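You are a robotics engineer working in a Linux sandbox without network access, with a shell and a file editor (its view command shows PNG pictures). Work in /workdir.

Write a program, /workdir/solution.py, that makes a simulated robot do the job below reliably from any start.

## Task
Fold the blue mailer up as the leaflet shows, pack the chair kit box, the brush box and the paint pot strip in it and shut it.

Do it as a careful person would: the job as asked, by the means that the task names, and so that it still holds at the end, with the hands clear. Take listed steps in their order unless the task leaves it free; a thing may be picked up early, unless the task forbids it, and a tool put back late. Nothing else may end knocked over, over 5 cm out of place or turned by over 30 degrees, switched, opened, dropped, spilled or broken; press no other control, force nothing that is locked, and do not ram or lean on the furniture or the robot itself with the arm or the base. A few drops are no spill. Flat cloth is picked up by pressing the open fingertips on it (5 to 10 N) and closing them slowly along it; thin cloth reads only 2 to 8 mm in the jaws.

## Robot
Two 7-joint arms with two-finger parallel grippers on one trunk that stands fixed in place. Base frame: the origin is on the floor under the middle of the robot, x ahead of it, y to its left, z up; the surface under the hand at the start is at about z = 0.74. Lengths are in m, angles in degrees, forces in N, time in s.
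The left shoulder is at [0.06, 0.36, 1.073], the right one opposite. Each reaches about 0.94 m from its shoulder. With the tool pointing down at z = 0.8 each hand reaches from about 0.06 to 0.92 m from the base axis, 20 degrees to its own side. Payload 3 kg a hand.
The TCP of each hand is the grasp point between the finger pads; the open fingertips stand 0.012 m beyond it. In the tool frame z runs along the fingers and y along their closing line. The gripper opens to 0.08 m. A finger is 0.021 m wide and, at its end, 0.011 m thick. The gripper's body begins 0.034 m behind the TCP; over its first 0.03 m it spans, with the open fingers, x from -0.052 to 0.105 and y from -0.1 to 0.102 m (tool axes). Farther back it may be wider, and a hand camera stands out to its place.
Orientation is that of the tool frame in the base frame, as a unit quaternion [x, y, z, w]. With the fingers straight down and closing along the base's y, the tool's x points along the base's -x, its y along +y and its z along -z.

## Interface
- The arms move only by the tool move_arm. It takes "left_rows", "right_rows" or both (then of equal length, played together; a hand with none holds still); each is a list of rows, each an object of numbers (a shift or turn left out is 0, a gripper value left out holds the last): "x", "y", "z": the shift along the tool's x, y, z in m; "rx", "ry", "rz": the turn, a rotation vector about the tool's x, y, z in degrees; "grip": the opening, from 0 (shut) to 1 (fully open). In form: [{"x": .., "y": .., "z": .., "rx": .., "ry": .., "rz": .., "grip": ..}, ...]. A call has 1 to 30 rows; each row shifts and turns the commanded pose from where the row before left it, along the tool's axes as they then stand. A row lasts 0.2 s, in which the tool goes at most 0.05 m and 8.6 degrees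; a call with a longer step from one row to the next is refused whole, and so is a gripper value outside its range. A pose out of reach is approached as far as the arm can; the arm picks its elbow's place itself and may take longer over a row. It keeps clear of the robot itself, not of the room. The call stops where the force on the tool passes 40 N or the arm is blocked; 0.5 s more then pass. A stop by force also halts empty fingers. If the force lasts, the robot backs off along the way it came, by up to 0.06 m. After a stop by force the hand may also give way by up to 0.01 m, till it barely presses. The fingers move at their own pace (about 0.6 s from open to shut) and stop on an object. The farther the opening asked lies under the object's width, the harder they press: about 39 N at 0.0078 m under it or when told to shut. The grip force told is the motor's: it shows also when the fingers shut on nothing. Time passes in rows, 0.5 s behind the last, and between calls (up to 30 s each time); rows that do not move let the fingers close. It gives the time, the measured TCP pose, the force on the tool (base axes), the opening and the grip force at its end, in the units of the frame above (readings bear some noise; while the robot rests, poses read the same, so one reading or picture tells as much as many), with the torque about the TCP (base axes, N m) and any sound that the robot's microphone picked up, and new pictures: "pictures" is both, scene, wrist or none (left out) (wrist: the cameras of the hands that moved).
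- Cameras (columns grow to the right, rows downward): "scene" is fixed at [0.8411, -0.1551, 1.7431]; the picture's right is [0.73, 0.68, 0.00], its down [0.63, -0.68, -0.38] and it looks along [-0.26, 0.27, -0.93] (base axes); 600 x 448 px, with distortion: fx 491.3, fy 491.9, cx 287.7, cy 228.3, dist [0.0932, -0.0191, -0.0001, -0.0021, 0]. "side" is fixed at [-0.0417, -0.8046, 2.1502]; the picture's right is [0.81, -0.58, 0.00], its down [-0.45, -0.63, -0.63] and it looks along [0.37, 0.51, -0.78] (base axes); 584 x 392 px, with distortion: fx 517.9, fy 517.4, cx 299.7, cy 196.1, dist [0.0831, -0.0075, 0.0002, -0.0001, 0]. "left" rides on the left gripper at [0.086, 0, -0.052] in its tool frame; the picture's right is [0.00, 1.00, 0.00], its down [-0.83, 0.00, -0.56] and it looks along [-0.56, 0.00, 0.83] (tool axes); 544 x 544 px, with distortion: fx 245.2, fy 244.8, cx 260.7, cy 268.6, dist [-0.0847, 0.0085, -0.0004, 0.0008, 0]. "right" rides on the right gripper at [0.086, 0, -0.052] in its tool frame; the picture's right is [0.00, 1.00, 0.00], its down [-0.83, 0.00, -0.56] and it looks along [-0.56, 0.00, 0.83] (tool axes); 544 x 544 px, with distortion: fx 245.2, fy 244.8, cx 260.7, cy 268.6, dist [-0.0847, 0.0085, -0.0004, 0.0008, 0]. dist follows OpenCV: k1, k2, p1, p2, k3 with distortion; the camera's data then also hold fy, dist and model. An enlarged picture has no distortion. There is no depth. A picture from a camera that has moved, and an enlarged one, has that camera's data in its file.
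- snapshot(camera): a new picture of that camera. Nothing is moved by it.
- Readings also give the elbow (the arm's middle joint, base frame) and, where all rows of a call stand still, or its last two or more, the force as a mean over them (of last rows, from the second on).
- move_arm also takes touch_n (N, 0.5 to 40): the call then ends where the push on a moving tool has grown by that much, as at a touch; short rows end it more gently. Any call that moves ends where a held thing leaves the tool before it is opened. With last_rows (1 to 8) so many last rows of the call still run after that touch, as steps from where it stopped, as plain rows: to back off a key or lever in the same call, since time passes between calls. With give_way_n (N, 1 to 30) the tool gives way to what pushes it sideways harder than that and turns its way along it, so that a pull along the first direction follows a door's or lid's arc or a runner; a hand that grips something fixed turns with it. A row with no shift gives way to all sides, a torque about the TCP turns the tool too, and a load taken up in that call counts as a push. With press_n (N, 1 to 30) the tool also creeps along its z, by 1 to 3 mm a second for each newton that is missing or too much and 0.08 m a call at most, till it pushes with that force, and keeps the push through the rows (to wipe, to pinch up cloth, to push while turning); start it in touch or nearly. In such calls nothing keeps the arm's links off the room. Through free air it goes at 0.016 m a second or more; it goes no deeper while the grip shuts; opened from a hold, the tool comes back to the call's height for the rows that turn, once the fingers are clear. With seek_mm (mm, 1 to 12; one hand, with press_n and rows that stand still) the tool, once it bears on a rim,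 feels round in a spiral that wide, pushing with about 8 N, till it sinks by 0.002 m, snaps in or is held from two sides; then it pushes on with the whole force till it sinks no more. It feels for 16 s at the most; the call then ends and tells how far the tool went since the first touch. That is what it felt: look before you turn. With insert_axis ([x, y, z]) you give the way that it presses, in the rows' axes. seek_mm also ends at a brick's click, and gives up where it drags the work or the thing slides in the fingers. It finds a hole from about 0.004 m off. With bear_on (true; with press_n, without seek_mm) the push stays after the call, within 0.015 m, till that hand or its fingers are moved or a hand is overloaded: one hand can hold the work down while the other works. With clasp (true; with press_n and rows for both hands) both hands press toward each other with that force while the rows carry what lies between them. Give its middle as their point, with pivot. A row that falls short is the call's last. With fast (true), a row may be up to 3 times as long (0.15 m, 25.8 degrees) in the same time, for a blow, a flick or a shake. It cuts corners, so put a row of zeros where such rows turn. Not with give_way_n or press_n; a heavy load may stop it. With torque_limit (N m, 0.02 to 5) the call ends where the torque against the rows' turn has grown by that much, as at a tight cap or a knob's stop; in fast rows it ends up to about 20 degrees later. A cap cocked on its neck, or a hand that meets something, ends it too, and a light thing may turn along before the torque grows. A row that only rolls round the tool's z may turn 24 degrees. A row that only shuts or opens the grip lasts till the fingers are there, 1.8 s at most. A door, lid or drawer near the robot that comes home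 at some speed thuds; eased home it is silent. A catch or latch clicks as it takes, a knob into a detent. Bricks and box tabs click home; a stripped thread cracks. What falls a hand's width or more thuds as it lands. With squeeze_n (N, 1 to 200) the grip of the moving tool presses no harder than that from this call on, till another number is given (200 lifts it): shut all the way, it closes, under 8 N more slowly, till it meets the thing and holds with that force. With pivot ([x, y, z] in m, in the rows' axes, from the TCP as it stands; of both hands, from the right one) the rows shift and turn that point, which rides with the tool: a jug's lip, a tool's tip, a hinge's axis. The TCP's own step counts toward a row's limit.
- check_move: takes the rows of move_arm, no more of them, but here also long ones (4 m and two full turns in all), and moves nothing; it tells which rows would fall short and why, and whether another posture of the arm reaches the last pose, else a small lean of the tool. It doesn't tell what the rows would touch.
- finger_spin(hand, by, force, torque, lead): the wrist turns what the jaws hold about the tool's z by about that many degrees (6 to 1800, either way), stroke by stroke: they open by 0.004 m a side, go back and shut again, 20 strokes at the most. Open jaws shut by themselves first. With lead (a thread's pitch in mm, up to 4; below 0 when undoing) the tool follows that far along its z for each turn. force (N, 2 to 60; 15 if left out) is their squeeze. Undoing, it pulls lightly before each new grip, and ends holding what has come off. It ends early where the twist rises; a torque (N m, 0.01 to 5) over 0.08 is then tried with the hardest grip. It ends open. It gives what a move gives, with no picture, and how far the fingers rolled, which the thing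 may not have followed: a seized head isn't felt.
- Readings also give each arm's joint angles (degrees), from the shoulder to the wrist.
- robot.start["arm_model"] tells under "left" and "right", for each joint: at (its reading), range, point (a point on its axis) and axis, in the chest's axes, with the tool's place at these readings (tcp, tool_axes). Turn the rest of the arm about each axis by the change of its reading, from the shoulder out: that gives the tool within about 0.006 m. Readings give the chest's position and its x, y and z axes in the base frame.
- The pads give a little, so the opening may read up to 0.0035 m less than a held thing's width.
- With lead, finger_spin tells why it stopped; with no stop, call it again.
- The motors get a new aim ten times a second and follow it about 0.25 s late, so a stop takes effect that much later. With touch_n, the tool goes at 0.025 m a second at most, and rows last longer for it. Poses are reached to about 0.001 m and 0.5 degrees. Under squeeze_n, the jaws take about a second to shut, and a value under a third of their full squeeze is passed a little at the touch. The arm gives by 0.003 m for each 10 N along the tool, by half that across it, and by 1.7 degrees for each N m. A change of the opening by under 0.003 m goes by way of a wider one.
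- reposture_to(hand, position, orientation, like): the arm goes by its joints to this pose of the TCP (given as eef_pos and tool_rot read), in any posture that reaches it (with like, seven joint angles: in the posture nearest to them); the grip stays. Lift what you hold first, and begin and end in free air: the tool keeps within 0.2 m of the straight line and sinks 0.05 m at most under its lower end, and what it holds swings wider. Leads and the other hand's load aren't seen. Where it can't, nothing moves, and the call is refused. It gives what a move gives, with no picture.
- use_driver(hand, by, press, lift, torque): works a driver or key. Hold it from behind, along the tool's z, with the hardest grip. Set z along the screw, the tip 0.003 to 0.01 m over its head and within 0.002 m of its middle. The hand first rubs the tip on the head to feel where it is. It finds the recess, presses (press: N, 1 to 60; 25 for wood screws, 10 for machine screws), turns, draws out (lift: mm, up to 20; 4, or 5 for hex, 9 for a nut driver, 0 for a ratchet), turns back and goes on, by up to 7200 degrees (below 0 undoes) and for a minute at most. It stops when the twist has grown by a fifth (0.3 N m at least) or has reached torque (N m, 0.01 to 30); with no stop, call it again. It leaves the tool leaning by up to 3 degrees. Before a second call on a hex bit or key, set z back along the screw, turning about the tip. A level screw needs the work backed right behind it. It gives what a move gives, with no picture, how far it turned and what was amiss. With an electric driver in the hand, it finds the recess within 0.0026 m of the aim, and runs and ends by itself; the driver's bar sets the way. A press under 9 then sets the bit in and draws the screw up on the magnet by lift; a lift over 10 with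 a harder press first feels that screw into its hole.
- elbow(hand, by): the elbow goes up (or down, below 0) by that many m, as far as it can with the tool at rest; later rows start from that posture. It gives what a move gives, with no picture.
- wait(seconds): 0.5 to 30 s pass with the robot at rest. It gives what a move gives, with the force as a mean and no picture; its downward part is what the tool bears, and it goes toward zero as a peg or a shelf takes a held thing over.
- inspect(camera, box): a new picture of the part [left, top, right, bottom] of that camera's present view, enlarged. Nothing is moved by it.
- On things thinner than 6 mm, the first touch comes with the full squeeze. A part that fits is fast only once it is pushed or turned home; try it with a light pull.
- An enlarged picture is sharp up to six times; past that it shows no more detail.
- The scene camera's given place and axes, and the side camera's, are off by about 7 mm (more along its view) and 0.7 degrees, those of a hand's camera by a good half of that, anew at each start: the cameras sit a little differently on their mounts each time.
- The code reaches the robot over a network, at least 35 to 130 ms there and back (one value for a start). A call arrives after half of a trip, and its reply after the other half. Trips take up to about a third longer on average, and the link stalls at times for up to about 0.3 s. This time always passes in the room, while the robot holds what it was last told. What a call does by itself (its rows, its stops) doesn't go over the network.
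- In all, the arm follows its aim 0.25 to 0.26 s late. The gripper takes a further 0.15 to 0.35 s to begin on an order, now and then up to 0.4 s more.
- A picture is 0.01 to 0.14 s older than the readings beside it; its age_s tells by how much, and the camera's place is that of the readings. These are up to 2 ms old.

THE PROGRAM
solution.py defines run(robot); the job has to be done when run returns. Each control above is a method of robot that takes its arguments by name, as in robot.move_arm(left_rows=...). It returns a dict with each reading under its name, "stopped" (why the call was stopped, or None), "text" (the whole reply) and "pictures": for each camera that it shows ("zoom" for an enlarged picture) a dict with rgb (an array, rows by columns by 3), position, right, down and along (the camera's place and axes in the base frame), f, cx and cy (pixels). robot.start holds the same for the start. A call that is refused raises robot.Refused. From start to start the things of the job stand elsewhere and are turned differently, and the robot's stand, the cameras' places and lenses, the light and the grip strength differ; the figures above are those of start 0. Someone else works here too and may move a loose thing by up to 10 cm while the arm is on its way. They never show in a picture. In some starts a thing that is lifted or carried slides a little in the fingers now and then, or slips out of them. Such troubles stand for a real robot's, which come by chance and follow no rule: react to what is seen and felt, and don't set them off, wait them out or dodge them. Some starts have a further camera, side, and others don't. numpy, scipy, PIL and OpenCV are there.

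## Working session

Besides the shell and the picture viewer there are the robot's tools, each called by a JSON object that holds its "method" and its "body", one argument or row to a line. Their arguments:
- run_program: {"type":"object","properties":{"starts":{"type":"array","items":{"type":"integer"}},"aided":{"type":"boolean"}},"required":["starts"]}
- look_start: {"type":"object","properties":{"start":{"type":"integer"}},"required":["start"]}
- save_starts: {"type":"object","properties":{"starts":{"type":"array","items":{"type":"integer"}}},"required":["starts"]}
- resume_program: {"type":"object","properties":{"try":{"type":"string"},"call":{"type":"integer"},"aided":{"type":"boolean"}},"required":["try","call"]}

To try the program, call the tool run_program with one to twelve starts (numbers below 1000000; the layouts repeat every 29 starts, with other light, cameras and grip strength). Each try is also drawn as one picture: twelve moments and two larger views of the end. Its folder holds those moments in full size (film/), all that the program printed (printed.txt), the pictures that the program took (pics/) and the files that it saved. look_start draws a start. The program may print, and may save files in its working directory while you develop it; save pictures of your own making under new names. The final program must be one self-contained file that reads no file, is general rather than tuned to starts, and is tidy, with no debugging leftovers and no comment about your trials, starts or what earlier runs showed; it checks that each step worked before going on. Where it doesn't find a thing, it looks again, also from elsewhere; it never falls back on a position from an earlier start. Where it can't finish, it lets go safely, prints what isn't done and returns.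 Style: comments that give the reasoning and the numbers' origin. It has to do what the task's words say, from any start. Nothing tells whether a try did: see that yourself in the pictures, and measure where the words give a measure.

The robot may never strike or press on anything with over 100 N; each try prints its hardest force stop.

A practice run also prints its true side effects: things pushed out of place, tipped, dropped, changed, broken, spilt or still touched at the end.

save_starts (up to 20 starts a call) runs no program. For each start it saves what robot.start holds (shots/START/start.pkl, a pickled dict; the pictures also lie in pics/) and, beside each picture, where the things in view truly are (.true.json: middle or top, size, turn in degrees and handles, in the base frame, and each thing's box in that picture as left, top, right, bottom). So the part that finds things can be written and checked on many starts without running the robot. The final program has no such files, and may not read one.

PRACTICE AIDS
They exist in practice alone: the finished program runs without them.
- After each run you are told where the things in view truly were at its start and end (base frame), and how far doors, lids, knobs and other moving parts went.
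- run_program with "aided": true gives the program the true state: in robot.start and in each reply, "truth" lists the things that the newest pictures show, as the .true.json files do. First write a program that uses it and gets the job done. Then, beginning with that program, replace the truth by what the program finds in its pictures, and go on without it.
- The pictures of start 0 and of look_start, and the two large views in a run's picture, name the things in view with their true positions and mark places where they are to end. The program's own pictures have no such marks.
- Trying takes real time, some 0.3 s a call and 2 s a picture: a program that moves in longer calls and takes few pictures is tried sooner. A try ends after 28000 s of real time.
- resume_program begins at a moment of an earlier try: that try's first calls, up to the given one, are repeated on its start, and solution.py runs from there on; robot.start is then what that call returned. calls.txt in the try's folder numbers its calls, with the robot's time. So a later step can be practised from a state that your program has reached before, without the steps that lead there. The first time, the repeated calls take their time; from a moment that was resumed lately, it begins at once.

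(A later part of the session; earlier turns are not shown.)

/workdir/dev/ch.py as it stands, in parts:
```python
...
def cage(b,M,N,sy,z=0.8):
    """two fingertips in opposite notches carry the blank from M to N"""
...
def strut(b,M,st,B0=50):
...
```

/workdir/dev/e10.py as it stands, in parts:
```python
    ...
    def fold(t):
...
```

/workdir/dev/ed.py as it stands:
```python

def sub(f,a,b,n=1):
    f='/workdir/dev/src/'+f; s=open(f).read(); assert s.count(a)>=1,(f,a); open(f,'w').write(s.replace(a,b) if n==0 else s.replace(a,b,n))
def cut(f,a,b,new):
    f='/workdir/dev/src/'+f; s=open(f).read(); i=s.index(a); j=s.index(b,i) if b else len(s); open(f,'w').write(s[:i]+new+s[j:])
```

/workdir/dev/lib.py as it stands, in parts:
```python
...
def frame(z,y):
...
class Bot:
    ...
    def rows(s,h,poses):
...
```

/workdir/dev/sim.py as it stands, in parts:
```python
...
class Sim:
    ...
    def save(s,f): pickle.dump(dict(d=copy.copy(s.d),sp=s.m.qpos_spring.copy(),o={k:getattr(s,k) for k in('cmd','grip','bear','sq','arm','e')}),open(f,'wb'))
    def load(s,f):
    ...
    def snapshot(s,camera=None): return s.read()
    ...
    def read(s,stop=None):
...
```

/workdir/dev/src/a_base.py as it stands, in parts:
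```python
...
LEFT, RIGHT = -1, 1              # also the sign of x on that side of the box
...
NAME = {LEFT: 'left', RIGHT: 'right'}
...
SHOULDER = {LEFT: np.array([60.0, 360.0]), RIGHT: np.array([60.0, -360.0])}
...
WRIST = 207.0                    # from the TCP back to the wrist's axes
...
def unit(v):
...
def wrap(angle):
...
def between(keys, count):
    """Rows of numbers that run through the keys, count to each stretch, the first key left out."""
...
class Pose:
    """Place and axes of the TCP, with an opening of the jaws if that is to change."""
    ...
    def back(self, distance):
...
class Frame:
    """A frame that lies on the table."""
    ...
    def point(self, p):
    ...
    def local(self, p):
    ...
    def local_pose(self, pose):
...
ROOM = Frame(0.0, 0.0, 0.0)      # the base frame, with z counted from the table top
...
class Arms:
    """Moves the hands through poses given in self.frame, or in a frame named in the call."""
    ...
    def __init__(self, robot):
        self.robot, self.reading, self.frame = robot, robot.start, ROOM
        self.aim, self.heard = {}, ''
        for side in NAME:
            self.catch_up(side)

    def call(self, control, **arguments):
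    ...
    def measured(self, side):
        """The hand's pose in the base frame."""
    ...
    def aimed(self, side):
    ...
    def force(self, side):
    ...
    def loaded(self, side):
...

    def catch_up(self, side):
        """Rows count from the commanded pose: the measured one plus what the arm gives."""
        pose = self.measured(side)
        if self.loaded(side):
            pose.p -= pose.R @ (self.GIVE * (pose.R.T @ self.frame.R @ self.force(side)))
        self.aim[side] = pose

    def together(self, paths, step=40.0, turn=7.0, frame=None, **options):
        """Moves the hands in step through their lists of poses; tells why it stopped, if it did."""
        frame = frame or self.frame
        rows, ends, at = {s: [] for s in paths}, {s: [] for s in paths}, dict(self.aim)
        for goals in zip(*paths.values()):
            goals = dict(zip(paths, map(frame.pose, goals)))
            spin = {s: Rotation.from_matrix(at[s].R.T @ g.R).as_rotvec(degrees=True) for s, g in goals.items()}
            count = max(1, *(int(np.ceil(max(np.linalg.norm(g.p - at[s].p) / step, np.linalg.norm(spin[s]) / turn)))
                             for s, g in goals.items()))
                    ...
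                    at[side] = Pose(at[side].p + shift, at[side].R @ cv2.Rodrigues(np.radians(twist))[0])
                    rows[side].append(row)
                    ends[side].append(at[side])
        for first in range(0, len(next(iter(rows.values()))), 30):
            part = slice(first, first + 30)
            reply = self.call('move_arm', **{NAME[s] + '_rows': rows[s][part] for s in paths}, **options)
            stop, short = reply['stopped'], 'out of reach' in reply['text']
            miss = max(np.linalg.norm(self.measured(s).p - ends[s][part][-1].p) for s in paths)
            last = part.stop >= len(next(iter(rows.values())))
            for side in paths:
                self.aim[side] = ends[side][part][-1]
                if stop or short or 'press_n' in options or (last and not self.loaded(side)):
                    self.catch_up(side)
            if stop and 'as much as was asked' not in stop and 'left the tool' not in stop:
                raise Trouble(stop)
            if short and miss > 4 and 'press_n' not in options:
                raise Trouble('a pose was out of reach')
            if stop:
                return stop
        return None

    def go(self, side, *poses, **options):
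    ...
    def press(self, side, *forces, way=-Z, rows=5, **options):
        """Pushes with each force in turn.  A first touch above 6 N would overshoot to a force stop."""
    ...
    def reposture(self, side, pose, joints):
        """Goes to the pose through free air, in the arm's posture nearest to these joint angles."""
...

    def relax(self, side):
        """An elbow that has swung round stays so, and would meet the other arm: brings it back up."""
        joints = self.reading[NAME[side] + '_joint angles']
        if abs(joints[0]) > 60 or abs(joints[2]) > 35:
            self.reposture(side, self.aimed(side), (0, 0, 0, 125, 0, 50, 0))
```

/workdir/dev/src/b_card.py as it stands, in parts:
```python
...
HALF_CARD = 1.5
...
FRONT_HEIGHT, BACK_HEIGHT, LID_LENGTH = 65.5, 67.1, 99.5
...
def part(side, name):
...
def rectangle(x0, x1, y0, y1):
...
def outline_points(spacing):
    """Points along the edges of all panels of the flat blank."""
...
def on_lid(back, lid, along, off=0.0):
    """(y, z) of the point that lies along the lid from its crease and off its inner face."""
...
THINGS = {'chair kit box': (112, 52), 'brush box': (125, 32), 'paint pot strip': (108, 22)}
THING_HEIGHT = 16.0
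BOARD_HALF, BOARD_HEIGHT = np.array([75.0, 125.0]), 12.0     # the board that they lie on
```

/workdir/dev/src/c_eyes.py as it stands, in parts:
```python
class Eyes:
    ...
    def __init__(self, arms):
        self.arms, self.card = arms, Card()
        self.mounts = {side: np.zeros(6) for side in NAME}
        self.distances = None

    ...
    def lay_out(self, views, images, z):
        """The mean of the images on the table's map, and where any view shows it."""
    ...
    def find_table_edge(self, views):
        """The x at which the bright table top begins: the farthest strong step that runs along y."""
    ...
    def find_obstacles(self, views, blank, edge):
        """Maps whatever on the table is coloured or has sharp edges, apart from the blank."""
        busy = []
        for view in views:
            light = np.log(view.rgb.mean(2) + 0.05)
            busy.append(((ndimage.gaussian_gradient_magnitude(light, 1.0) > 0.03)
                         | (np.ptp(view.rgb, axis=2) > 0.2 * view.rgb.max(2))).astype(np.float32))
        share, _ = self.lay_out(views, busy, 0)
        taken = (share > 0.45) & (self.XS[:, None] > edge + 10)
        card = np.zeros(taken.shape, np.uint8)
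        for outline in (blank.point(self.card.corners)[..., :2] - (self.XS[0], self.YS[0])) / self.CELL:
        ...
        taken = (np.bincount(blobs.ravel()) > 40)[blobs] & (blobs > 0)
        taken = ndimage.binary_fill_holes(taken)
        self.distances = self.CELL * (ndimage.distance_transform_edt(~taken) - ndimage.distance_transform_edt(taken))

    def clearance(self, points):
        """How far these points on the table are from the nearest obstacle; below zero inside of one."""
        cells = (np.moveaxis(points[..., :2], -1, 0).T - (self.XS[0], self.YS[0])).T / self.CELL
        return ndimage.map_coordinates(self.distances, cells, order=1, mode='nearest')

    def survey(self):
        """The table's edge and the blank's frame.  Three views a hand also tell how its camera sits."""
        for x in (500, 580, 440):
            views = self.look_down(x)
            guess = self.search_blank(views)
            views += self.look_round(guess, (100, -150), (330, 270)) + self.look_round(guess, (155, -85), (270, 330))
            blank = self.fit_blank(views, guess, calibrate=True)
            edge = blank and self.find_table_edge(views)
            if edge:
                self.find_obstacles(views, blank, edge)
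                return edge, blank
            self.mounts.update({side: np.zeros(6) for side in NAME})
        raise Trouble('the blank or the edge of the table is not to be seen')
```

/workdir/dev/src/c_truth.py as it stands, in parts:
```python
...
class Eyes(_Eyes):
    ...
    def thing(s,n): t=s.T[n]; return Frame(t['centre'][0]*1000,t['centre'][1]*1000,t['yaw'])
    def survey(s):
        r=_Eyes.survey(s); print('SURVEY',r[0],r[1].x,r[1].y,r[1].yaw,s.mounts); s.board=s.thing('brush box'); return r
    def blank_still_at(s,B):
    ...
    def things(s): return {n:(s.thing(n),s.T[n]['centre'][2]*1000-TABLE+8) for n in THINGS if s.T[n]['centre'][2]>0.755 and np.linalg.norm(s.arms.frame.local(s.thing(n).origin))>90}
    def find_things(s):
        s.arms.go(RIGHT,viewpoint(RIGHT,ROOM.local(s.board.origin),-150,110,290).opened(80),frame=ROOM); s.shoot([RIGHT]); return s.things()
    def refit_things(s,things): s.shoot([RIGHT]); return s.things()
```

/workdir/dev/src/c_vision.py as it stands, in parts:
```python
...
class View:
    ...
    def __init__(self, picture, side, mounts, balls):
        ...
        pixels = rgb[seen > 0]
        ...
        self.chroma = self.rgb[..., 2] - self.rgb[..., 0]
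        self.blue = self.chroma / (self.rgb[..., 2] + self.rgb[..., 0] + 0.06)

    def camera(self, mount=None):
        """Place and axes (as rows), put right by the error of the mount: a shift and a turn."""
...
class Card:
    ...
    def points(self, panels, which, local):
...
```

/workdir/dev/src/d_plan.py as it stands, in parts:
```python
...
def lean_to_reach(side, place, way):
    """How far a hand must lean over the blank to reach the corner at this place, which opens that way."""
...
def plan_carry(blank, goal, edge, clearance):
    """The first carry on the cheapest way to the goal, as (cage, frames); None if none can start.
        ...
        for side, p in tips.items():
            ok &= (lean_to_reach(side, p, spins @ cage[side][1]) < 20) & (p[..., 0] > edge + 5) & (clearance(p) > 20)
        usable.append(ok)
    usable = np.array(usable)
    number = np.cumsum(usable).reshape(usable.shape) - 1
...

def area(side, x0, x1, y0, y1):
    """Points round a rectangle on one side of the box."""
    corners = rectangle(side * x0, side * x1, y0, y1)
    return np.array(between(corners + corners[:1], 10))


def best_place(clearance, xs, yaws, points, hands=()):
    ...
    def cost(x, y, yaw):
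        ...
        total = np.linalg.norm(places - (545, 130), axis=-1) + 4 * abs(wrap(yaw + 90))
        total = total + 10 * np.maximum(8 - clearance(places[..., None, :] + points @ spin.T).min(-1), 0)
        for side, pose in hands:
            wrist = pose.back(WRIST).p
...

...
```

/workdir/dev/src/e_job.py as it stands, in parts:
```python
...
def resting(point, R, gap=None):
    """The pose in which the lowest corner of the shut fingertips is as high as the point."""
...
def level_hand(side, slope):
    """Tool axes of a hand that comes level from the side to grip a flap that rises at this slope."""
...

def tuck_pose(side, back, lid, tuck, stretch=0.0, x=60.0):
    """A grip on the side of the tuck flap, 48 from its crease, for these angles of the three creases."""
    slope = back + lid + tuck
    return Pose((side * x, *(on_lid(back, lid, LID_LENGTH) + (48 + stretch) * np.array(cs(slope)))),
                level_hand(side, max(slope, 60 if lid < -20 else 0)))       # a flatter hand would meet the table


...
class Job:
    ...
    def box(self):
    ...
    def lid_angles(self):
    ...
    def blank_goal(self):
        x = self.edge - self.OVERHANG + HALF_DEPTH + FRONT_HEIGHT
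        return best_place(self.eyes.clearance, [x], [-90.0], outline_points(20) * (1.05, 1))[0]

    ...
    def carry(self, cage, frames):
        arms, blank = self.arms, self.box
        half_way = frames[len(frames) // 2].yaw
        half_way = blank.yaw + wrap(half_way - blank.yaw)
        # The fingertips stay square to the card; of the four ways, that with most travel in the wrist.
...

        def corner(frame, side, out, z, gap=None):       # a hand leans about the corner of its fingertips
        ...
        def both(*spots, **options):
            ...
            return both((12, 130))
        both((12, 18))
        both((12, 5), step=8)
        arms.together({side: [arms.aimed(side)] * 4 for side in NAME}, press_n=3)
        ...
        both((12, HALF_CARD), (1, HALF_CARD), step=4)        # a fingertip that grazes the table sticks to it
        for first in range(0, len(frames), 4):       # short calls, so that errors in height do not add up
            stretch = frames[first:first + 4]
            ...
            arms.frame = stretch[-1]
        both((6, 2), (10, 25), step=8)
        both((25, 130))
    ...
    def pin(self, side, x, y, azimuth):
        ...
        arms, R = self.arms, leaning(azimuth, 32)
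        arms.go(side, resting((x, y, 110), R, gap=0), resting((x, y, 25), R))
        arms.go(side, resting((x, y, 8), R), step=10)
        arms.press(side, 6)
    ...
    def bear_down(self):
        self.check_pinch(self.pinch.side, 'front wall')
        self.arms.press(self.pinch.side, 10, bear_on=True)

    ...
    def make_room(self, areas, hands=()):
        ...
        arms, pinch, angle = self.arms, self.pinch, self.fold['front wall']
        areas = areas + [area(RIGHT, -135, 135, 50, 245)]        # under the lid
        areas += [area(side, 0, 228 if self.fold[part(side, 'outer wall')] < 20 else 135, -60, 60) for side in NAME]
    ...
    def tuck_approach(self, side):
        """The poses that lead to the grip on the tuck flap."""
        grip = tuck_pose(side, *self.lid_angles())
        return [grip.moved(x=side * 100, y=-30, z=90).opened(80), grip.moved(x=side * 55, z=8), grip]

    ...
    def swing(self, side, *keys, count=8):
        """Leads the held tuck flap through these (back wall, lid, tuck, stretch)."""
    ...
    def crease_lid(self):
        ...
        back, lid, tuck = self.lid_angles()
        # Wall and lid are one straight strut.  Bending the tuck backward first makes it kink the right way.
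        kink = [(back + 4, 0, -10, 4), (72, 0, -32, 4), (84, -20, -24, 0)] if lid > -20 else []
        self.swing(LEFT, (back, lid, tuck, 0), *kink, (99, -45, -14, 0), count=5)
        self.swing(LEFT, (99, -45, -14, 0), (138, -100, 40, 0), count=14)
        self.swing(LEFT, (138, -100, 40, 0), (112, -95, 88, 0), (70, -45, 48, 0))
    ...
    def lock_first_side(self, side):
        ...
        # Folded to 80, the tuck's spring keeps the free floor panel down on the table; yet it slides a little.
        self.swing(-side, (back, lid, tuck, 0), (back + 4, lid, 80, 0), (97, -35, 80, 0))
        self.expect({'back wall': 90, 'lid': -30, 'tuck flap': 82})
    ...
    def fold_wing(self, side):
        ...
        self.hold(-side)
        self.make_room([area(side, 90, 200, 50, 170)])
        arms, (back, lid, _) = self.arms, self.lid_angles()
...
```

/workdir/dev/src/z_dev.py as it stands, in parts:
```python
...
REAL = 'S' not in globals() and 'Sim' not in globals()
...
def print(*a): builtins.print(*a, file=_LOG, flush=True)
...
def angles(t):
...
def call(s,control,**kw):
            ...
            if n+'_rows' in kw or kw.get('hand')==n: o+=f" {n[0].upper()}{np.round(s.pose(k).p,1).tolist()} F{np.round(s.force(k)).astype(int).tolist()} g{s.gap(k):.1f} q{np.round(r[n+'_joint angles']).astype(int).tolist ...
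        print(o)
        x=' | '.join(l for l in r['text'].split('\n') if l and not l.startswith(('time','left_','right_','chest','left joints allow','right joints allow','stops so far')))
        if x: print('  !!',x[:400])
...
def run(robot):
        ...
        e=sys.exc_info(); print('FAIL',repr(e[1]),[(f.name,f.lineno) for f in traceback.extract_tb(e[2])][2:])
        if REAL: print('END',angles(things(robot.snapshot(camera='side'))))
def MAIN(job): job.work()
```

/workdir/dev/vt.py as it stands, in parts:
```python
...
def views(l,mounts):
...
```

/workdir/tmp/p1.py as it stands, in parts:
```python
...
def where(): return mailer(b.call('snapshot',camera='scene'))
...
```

```bash
cd /workdir; python3 - <<'E'
exec(open('/workdir/dev/ed.py').read())
# ---- base: blended catch-up, relax by elbow
cut('a_base.py','    def catch_up(','    def together(','''    def catch_up(self, side):
        """Rows count from the commanded pose: the measured one plus what the arm gives."""
        pose = self.measured(side)
        if self.loaded(side):
            pose.p -= pose.R @ (self.GIVE * (pose.R.T @ self.frame.R @ self.force(side)))
        self.aim[side], self.doubt[side] = pose, 2.0

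    def refine(self, side):
        """Each move ends about 0.6 mm off at random, so a free hand's readings are averaged in."""
        aim, pose, share = self.aim[side], self.measured(side), self.doubt[side] / (self.doubt[side] + 0.4)
        self.aim[side] = Pose(aim.p + share * (pose.p - aim.p),
                              aim.R @ cv2.Rodrigues(share * cv2.Rodrigues(aim.R.T @ pose.R)[0])[0])
        self.doubt[side] = (1 - share) * self.doubt[side] + 0.06

''')
sub('a_base.py',"self.aim, self.heard = {}, ''","self.aim, self.doubt, self.heard = {}, {}, ''")
sub('a_base.py',"""                if stop or short or 'press_n' in options or (last and not self.loaded(side)):
                    self.catch_up(side)
""","""                if stop or short or 'press_n' in options:
                    self.catch_up(side)
                elif not self.loaded(side):
                    self.refine(side)
""")
sub('a_base.py',"            last = part.stop >= len(next(iter(rows.values())))\n","")
cut('a_base.py','    def relax(',None,'''    def relax(self, side):
        """An elbow that has swung round stays so, and would meet the other arm: brings it back up."""
        if abs(self.reading[NAME[side] + '_joint angles'][0]) > 80:      # the shoulder is turned over
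            self.reposture(side, self.aimed(side), (0, 0, 0, 125, 0, 50, 0))
        x, y = unit(self.measured(side).back(WRIST).p[:2] - SHOULDER[side])
        if abs((1000 * np.array(self.reading[NAME[side] + '_elbow'][:2]) - SHOULDER[side]) @ (-y, x)) > 45:
            self.call('elbow', hand=NAME[side], by=0.2)
            self.catch_up(side)
''')
# ---- eyes: two maps
cut('c_eyes.py',"        taken = ndimage.binary_fill_holes(taken)\n        self.distances","    def survey(",'''        taken = ndimage.binary_fill_holes(taken)
        # The board and its things, within 180 of the red box, are low enough for a hand's body to pass over.
        tall = taken & (np.hypot(self.XS[:, None] - self.board[0], self.YS - self.board[1]) > 180)
        self.distances = [self.CELL * (ndimage.distance_transform_edt(~cells) - ndimage.distance_transform_edt(cells))
                          for cells in (taken, tall)]

    def clearance(self, points, tall=False):
        """How far these points are from the nearest obstacle, or the nearest tall one; below zero inside."""
        cells = np.moveaxis(points[..., :2] - (self.XS[0], self.YS[0]), -1, 0) / self.CELL
        return ndimage.map_coordinates(self.distances[tall], cells, order=1, mode='nearest')

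    def find_board(self, views):
        """The middle of the red brush box, which lies between the other two things."""
        red, _ = self.lay_out(views, [view.red for view in views], BOARD_HEIGHT + THING_HEIGHT)
        blobs, count = ndimage.label(ndimage.binary_closing(red > 0.4, iterations=2))
        sizes = np.bincount(blobs.ravel(), minlength=2)[1:] * self.CELL ** 2 / np.prod(THINGS['brush box'])
        if not 0.4 < sizes[abs(sizes - 1).argmin()] < 2.5:
            return None
        i, j = np.argwhere(blobs == abs(sizes - 1).argmin() + 1).mean(0)
        return np.array([self.XS[0] + i * self.CELL, self.YS[0] + j * self.CELL, 0.0])

''')
sub('c_eyes.py',"""            if edge:
""","""            self.board = self.find_board(views)
            if edge and self.board is not None:
""")
sub('c_eyes.py',"'the blank or the edge of the table is not to be seen'","'the blank, the brush box or the edge of the table is not to be seen'")
sub('c_eyes.py',"self.distances = None","self.distances = self.board = None")
sub('c_vision.py',"        self.blue = self.chroma / (self.rgb[..., 2] + self.rgb[..., 0] + 0.06)\n","        self.blue = self.chroma / (self.rgb[..., 2] + self.rgb[..., 0] + 0.06)\n        self.red = (self.rgb[..., 0] > 1.8 * self.rgb[..., 1:].max(2) + 0.05).astype(np.float32)\n")
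sub('c_truth.py',"; s.board=s.thing('brush box'); return r","; print('BOARD',s.board,s.thing('brush box').origin); return r")
sub('c_truth.py',"ROOM.local(s.board.origin)","s.board")
# ---- plan
sub('d_plan.py',"""            ok &= (lean_to_reach(side, p, spins @ cage[side][1]) < 20) & (p[..., 0] > edge + 5) & (clearance(p) > 20)
""","""            ok &= (lean_to_reach(side, p, spins @ cage[side][1]) < 20) & (p[..., 0] > edge + 5)
            ok &= (clearance(p) > 20) & (clearance(p, tall=True) > 112)      # the fingers, and the hand's body
""")
sub('d_plan.py',"""def area(side, x0, x1, y0, y1):
    \"\"\"Points round a rectangle on one side of the box.\"\"\"
    corners = rectangle(side * x0, side * x1, y0, y1)
    return np.array(between(corners + corners[:1], 10))
""","""def area(side, x0, x1, y0, y1, high=False):
    \"\"\"Points round a rectangle on one side of the box; a high one may lie over the board.\"\"\"
    corners = [(x, y, high) for x, y in rectangle(side * x0, side * x1, y0, y1)]
    return np.array(between(corners + corners[:1], 10))
""")
sub('d_plan.py',"""        total = total + 10 * np.maximum(8 - clearance(places[..., None, :] + points @ spin.T).min(-1), 0)
""","""        spots = places[..., None, :] + points[:, :2] @ spin.T
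        room = np.where(points[:, 2], clearance(spots, tall=True), clearance(spots))
        total = total + 10 * np.maximum(8 - room.min(-1), 0)
""")
# ---- job
sub('e_job.py',"[-90.0], outline_points(20) * (1.05, 1))[0]","[-90.0], outline_points(20) @ ((1.05, 0, 0), (0, 1, 0)))[0]")
sub('e_job.py',"area(RIGHT, -135, 135, 50, 245)]","area(RIGHT, -135, 135, 50, 245, high=True)]")
sub('e_job.py',"area(side, 90, 200, 50, 170)]","area(side, 90, 220, 50, 200, high=True)]")
cut('e_job.py',"        both((12, 18))\n","        for first in range(0, len(frames), 4)",'''        both((12, 15))
        both((12, 5), step=8)
        both((12, HALF_CARD), (1, HALF_CARD), step=4)        # a fingertip that grazes the table sticks to it
''')
sub('e_job.py',"self.arms.press(self.pinch.side, 10, bear_on=True)","self.arms.press(self.pinch.side, 5, rows=4)\n        self.arms.press(self.pinch.side, 10, rows=3, bear_on=True)")
sub('e_job.py',"        arms.go(side, resting((x, y, 110), R, gap=0), resting((x, y, 25), R))\n","        arms.go(side, resting((x, y, 110), R, gap=0), resting((x, y, 40), R))\n        arms.relax(side)\n")
sub('e_job.py',"level_hand(side, max(slope, 60 if lid < -20 else 0)))       # a flatter hand would meet the table","level_hand(side, max(slope, least)))")
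sub('e_job.py',"def tuck_pose(side, back, lid, tuck, stretch=0.0, x=60.0):","def tuck_pose(side, back, lid, tuck, stretch=0.0, least=0.0):")
sub('e_job.py',"Pose((side * x, *(on_lid(back, lid, LID_LENGTH)","Pose((side * 60, *(on_lid(back, lid, LID_LENGTH)")
sub('e_job.py',"grip = tuck_pose(side, *self.lid_angles())\n","grip = tuck_pose(side, *self.lid_angles(), least=60 if self.fold['lid'] < -20 else 0)     # clear of the table\n")
cut('e_job.py',"        # Wall and lid are one straight strut.","        self.swing(LEFT, (99, -45, -14, 0), (138",'''        # Wall and lid are one straight strut.  It kinks the right way if it is pushed together while the
        # wall is still near its rest and the tuck is bent backward: to 22 over level, the wrist's limit.
        kink = [(back + 2, 0, 20 - back, 2), (back + 19, -33, 36 - back, 0)] if lid > -20 else []
        self.swing(LEFT, (back, lid, tuck, 0), *kink, count=6)
        self.swing(LEFT, (back + 19, -33, 36 - back, 0), (99, -50, -10, 0), count=8)
''')
sub('e_job.py',"self.swing(LEFT, (99, -45, -14, 0), (138","self.swing(LEFT, (99, -50, -10, 0), (138")
sub('e_job.py',"self.swing(-side, (back, lid, tuck, 0), (back + 4","self.swing(-side, (back, lid, max(tuck, 60 - back - lid), 0), (back + 4")
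# dev: log errors and elbow
sub('z_dev.py',"""        print(o)
""","""        print(o)
""")
s=open('/workdir/dev/src/z_dev.py').read()
s=s.replace("_J=[];","""_refine=Arms.refine; _ERR=[]
def refine(s,side):
    _ERR.append((_C[0],side,*(s.measured(side).p-s.aim[side].p),s.doubt[side])); _refine(s,side)
Arms.refine=refine
_J=[];""").replace("        if REAL: print('END',angles(things(robot.snapshot(camera='side'))))","    print('END',angles(things(robot.snapshot(camera='scene')))); np.save('err.npy',np.array(_ERR))")
open('/workdir/dev/src/z_dev.py','w').write(s)
E
cat > tmp/plan.py <<'E'
M=pickle.load(open('tmp/mounts.pkl','rb')); out=[]
for k in M:
    L=load(f'058_start{k}'); j=Job.__new__(Job); e=j.eyes=Eyes(None); e.mounts.update(M[k][0]); V=[v for l in L for v in views(l,e.mounts)]
    B=Frame(*M[k][1]); j.edge=e.find_table_edge(V); e.board=e.find_board(V); e.find_obstacles(V,B,j.edge); g=j.blank_goal(); o=f'{k} goal {g.x:.0f},{g.y:.0f}: '
    T={}; [T.update(l['truth']) for l in L]; o+=str((e.board[:2]-1000*np.array(T['brush box']['centre'][:2])).round())
    for it in range(6):
        t=time.time(); p=plan_carry(B,g,j.edge,e.clearance)
        if not p: o+='NONE'; break
        ln=max(lean_to_reach(s,f.point((*pl,0))[:2],f.R[:2,:2]@w) for f in p[1] for s,(pl,w) in p[0].items())
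        B=p[1][-1]; o+=f'[{len(p[1])} lean {ln:.0f}] '
        if abs(B.x-g.x)+abs(B.y-g.y)+abs(wrap(B.yaw-g.yaw))<3: break
    print(o)
E
python3 dev/vt.py < tmp/plan.py; dev/build truth
```

```text
0 goal 481,130: [-4.  9.][8 lean 0] 
1 goal 430,166: [-2.  6.][14 lean 0] 
6 goal 481,310: [-2.  6.][8 lean 0] 
8 goal 431,130: [-9. 15.][3 lean 0] 
9 goal 579,238: [-4.  3.][4 lean 0] 
11 goal 581,226: [-7. 12.][5 lean 0] [8 lean 0] [13 lean 0] 
12 goal 530,130: [-2. 15.][10 lean 0] [19 lean 0] 
14 goal 530,190: [-0. 11.][13 lean 0] 
17 goal 431,190: [-3.  8.][9 lean 0] 
20 goal 530,130: [-7.  4.][7 lean 16] [15 lean 0] 
24 goal 479,130: [-4. 18.][7 lean 0] [20 lean 0] 
27 goal 629,136: [-7.  7.][9 lean 12] [11 lean 0] [7 lean 0] [13 lean 0] 
```

```bash
cd /workdir; for k in 54 35 37 40; do grep -E "LOOK .* look_round" runs/063_start$k/log.txt | tail -n +2 | cut -d'|' -f2 | tr '\n' ';'; echo; done
```

```text
 596 73 -99.0; 556 121 -96.0; 534 130 -92.0;
 583 299 -120.0; 520 299 -96.0; 486 309 -92.0;
 461 179 -105.0; 441 129 -92.0; 435 130 -91.0;
 726 341 142.0; 656 293 164.0; 607 282 -155.0; 582 226 -91.0;
```

```bash
cd /workdir; for k in 54 35; do sed -n 8,30p runs/063_start$k/log.txt | sed -E 's/ q\[[^]]*\]//g' | cut -c1-140; done
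```

```text
#10 turn_wrists L[-154.6,-76.0,141.7] F[0,0,0] g79.8 R[154.1,73.9,142.5] F[-1,0,0] g80.1
#11 both L[-155.6,-75.1,52.8] F[1,0,0] g0.2 R[156.2,75.0,51.5] F[0,-1,0] g0.1
LOOK 4 blank_still_at:  | 596 73 -99.0
STILL True
#14 both L[-155.5,-75.3,30.5] F[0,0,1] g0.2 R[154.9,77.1,30.7] F[-1,1,0] g0.1
#15 both L[-154.1,-76.6,16.4] F[0,0,0] g0.2 R[155.0,75.8,16.6] F[-1,-1,1] g0.1
#16 carry L[-154.1,-76.6,12.2] F[-1,1,1] g0.2 R[155.0,76.1,11.9] F[0,-1,1] g0.1
#17 both L[-154.8,-75.7,15.5] F[0,1,0] g0.2 R[154.8,74.9,14.9] F[1,0,0] g0.1
#18 both L[-144.3,-65.5,13.2] F[1,-1,0] g0.2 R[144.2,65.4,15.1] F[1,0,-1] g0.1
#19 carry L[-167.4,-144.4,13.7] F[-1,-1,0] g0.2 R[97.3,28.7,14.9] F[3,3,7] g0.1
#20 carry L[-156.9,-76.4,14.2] F[-1,-1,0] g0.2 R[131.5,53.7,15.0] F[4,1,6] g0.1
#21 both L[-152.3,-73.2,36.2] F[1,0,0] g0.2 R[151.8,72.9,35.9] F[0,0,-1] g0.1
#22 both L[-167.4,-87.5,143.4] F[0,1,0] g0.2 R[168.3,91.2,142.5] F[0,1,0] g0.1
#23 look_at_blank L[-103.4,-41.9,266.1] F[0,0,1] g80.1 R[105.7,-41.7,266.4] F[0,0,0] g79.7
LOOK 5 look_round:  | 556 121 -96.0
#26 turn_wrists L[-154.5,-74.6,141.6] F[0,0,-1] g80.1 R[154.1,75.9,140.3] F[0,0,0] g79.7
#27 both L[-156.4,-77.4,51.2] F[0,0,0] g0.2 R[154.0,77.0,51.0] F[1,0,0] g0.0
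LOOK 6 blank_still_at:  | 556 121 -96.0
STILL True
#30 both L[-154.9,-74.4,30.0] F[0,0,0] g0.2 R[154.9,75.3,30.0] F[1,1,1] g0.0
#31 both L[-153.5,-76.6,17.4] F[0,-1,0] g0.2 R[155.5,74.7,18.1] F[0,0,-1] g0.0
#32 carry L[-153.6,-76.5,13.1] F[0,0,1] g0.2 R[155.5,75.3,12.7] F[0,-1,0] g0.0
#33 both L[-155.4,-75.1,15.5] F[-1,0,0] g0.2 R[155.1,75.3,15.7] F[0,0,0] g0.0
#10 turn_wrists L[-155.7,-74.9,140.9] F[0,1,-1] g80.2 R[153.5,76.4,143.6] F[0,0,0] g79.8
#11 both L[-156.3,-77.3,52.4] F[0,1,0] g0.1 R[153.9,75.0,50.3] F[0,1,1] g0.2
LOOK 4 blank_still_at:  | 583 299 -120.0
STILL True
#14 both L[-154.6,-76.0,29.5] F[-1,0,0] g0.1 R[156.5,76.1,30.4] F[1,0,0] g0.2
#15 both L[-153.8,-74.4,16.5] F[0,0,0] g0.1 R[154.8,76.1,17.2] F[0,0,1] g0.2
#16 carry L[-154.0,-74.4,12.2] F[0,0,0] g0.1 R[154.5,76.5,11.9] F[0,-1,-1] g0.2
#17 both L[-155.2,-74.7,14.4] F[1,1,0] g0.1 R[155.2,74.9,15.7] F[0,0,0] g0.2
#18 both L[-143.9,-66.0,14.3] F[1,1,0] g0.1 R[142.5,65.4,12.7] F[0,0,0] g0.2
#19 carry L[-115.0,-158.7,15.2] F[-1,1,0] g0.1 R[130.3,41.8,15.1] F[2,0,3] g0.2
#20 carry L[-97.3,-143.4,12.3] F[0,0,1] g0.1 R[147.5,55.4,15.0] F[0,0,3] g0.2
#21 both L[-153.0,-74.5,37.4] F[0,1,0] g0.1 R[153.4,72.1,38.5] F[0,0,0] g0.2
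#22 both L[-166.5,-87.6,145.3] F[0,0,0] g0.1 R[171.7,89.4,142.9] F[0,0,0] g0.2
#23 look_at_blank L[-105.9,-39.6,261.7] F[1,0,1] g79.8 R[99.9,-38.4,266.0] F[1,-1,0] g80.0
LOOK 5 look_round:  | 520 299 -96.0
#26 turn_wrists L[-153.3,-75.9,141.1] F[1,0,0] g79.8 R[159.2,75.1,143.2] F[0,-1,0] g80.0
#27 both L[-154.6,-77.3,54.5] F[0,-1,0] g0.3 R[151.4,74.0,48.5] F[0,0,0] g0.0
LOOK 6 blank_still_at:  | 520 299 -96.0
STILL True
#30 both L[-156.2,-75.8,30.1] F[0,0,0] g0.3 R[156.0,75.4,30.5] F[1,1,0] g0.0
#31 both L[-155.7,-76.4,16.8] F[0,0,0] g0.3 R[154.3,76.1,17.4] F[0,0,0] g0.0
#32 carry L[-155.6,-76.0,12.1] F[-1,0,1] g0.3 R[154.4,76.3,12.3] F[0,1,0] g0.0
#33 both L[-154.0,-75.9,16.2] F[0,-1,1] g0.3 R[156.1,74.8,15.3] F[1,0,0] g0.0
```

```bash
cd /workdir; python3 - <<'E'
exec(open('/workdir/dev/ed.py').read())
cut('e_job.py',"        both((12, HALF_CARD), (1, HALF_CARD), step=4)","        both((6, 2), (10, 25)",'''        both((12, low), (1, low), step=4)
        arms.together({side: [ROOM.local_pose(frame.pose(corner(frame, side, 1, low))) for frame in frames]
                       for side in NAME}, step=9, turn=2.6, frame=ROOM)
        arms.frame = frames[-1]
''')
sub('e_job.py',"        arms, blank = self.arms, self.box\n        half_way","        arms, blank = self.arms, self.box\n        low = 1.2        # higher, a fingertip may ride up on the card; lower, it may stick to the table\n        half_way")
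E
dev/build truth
```

```text
(no output)
```

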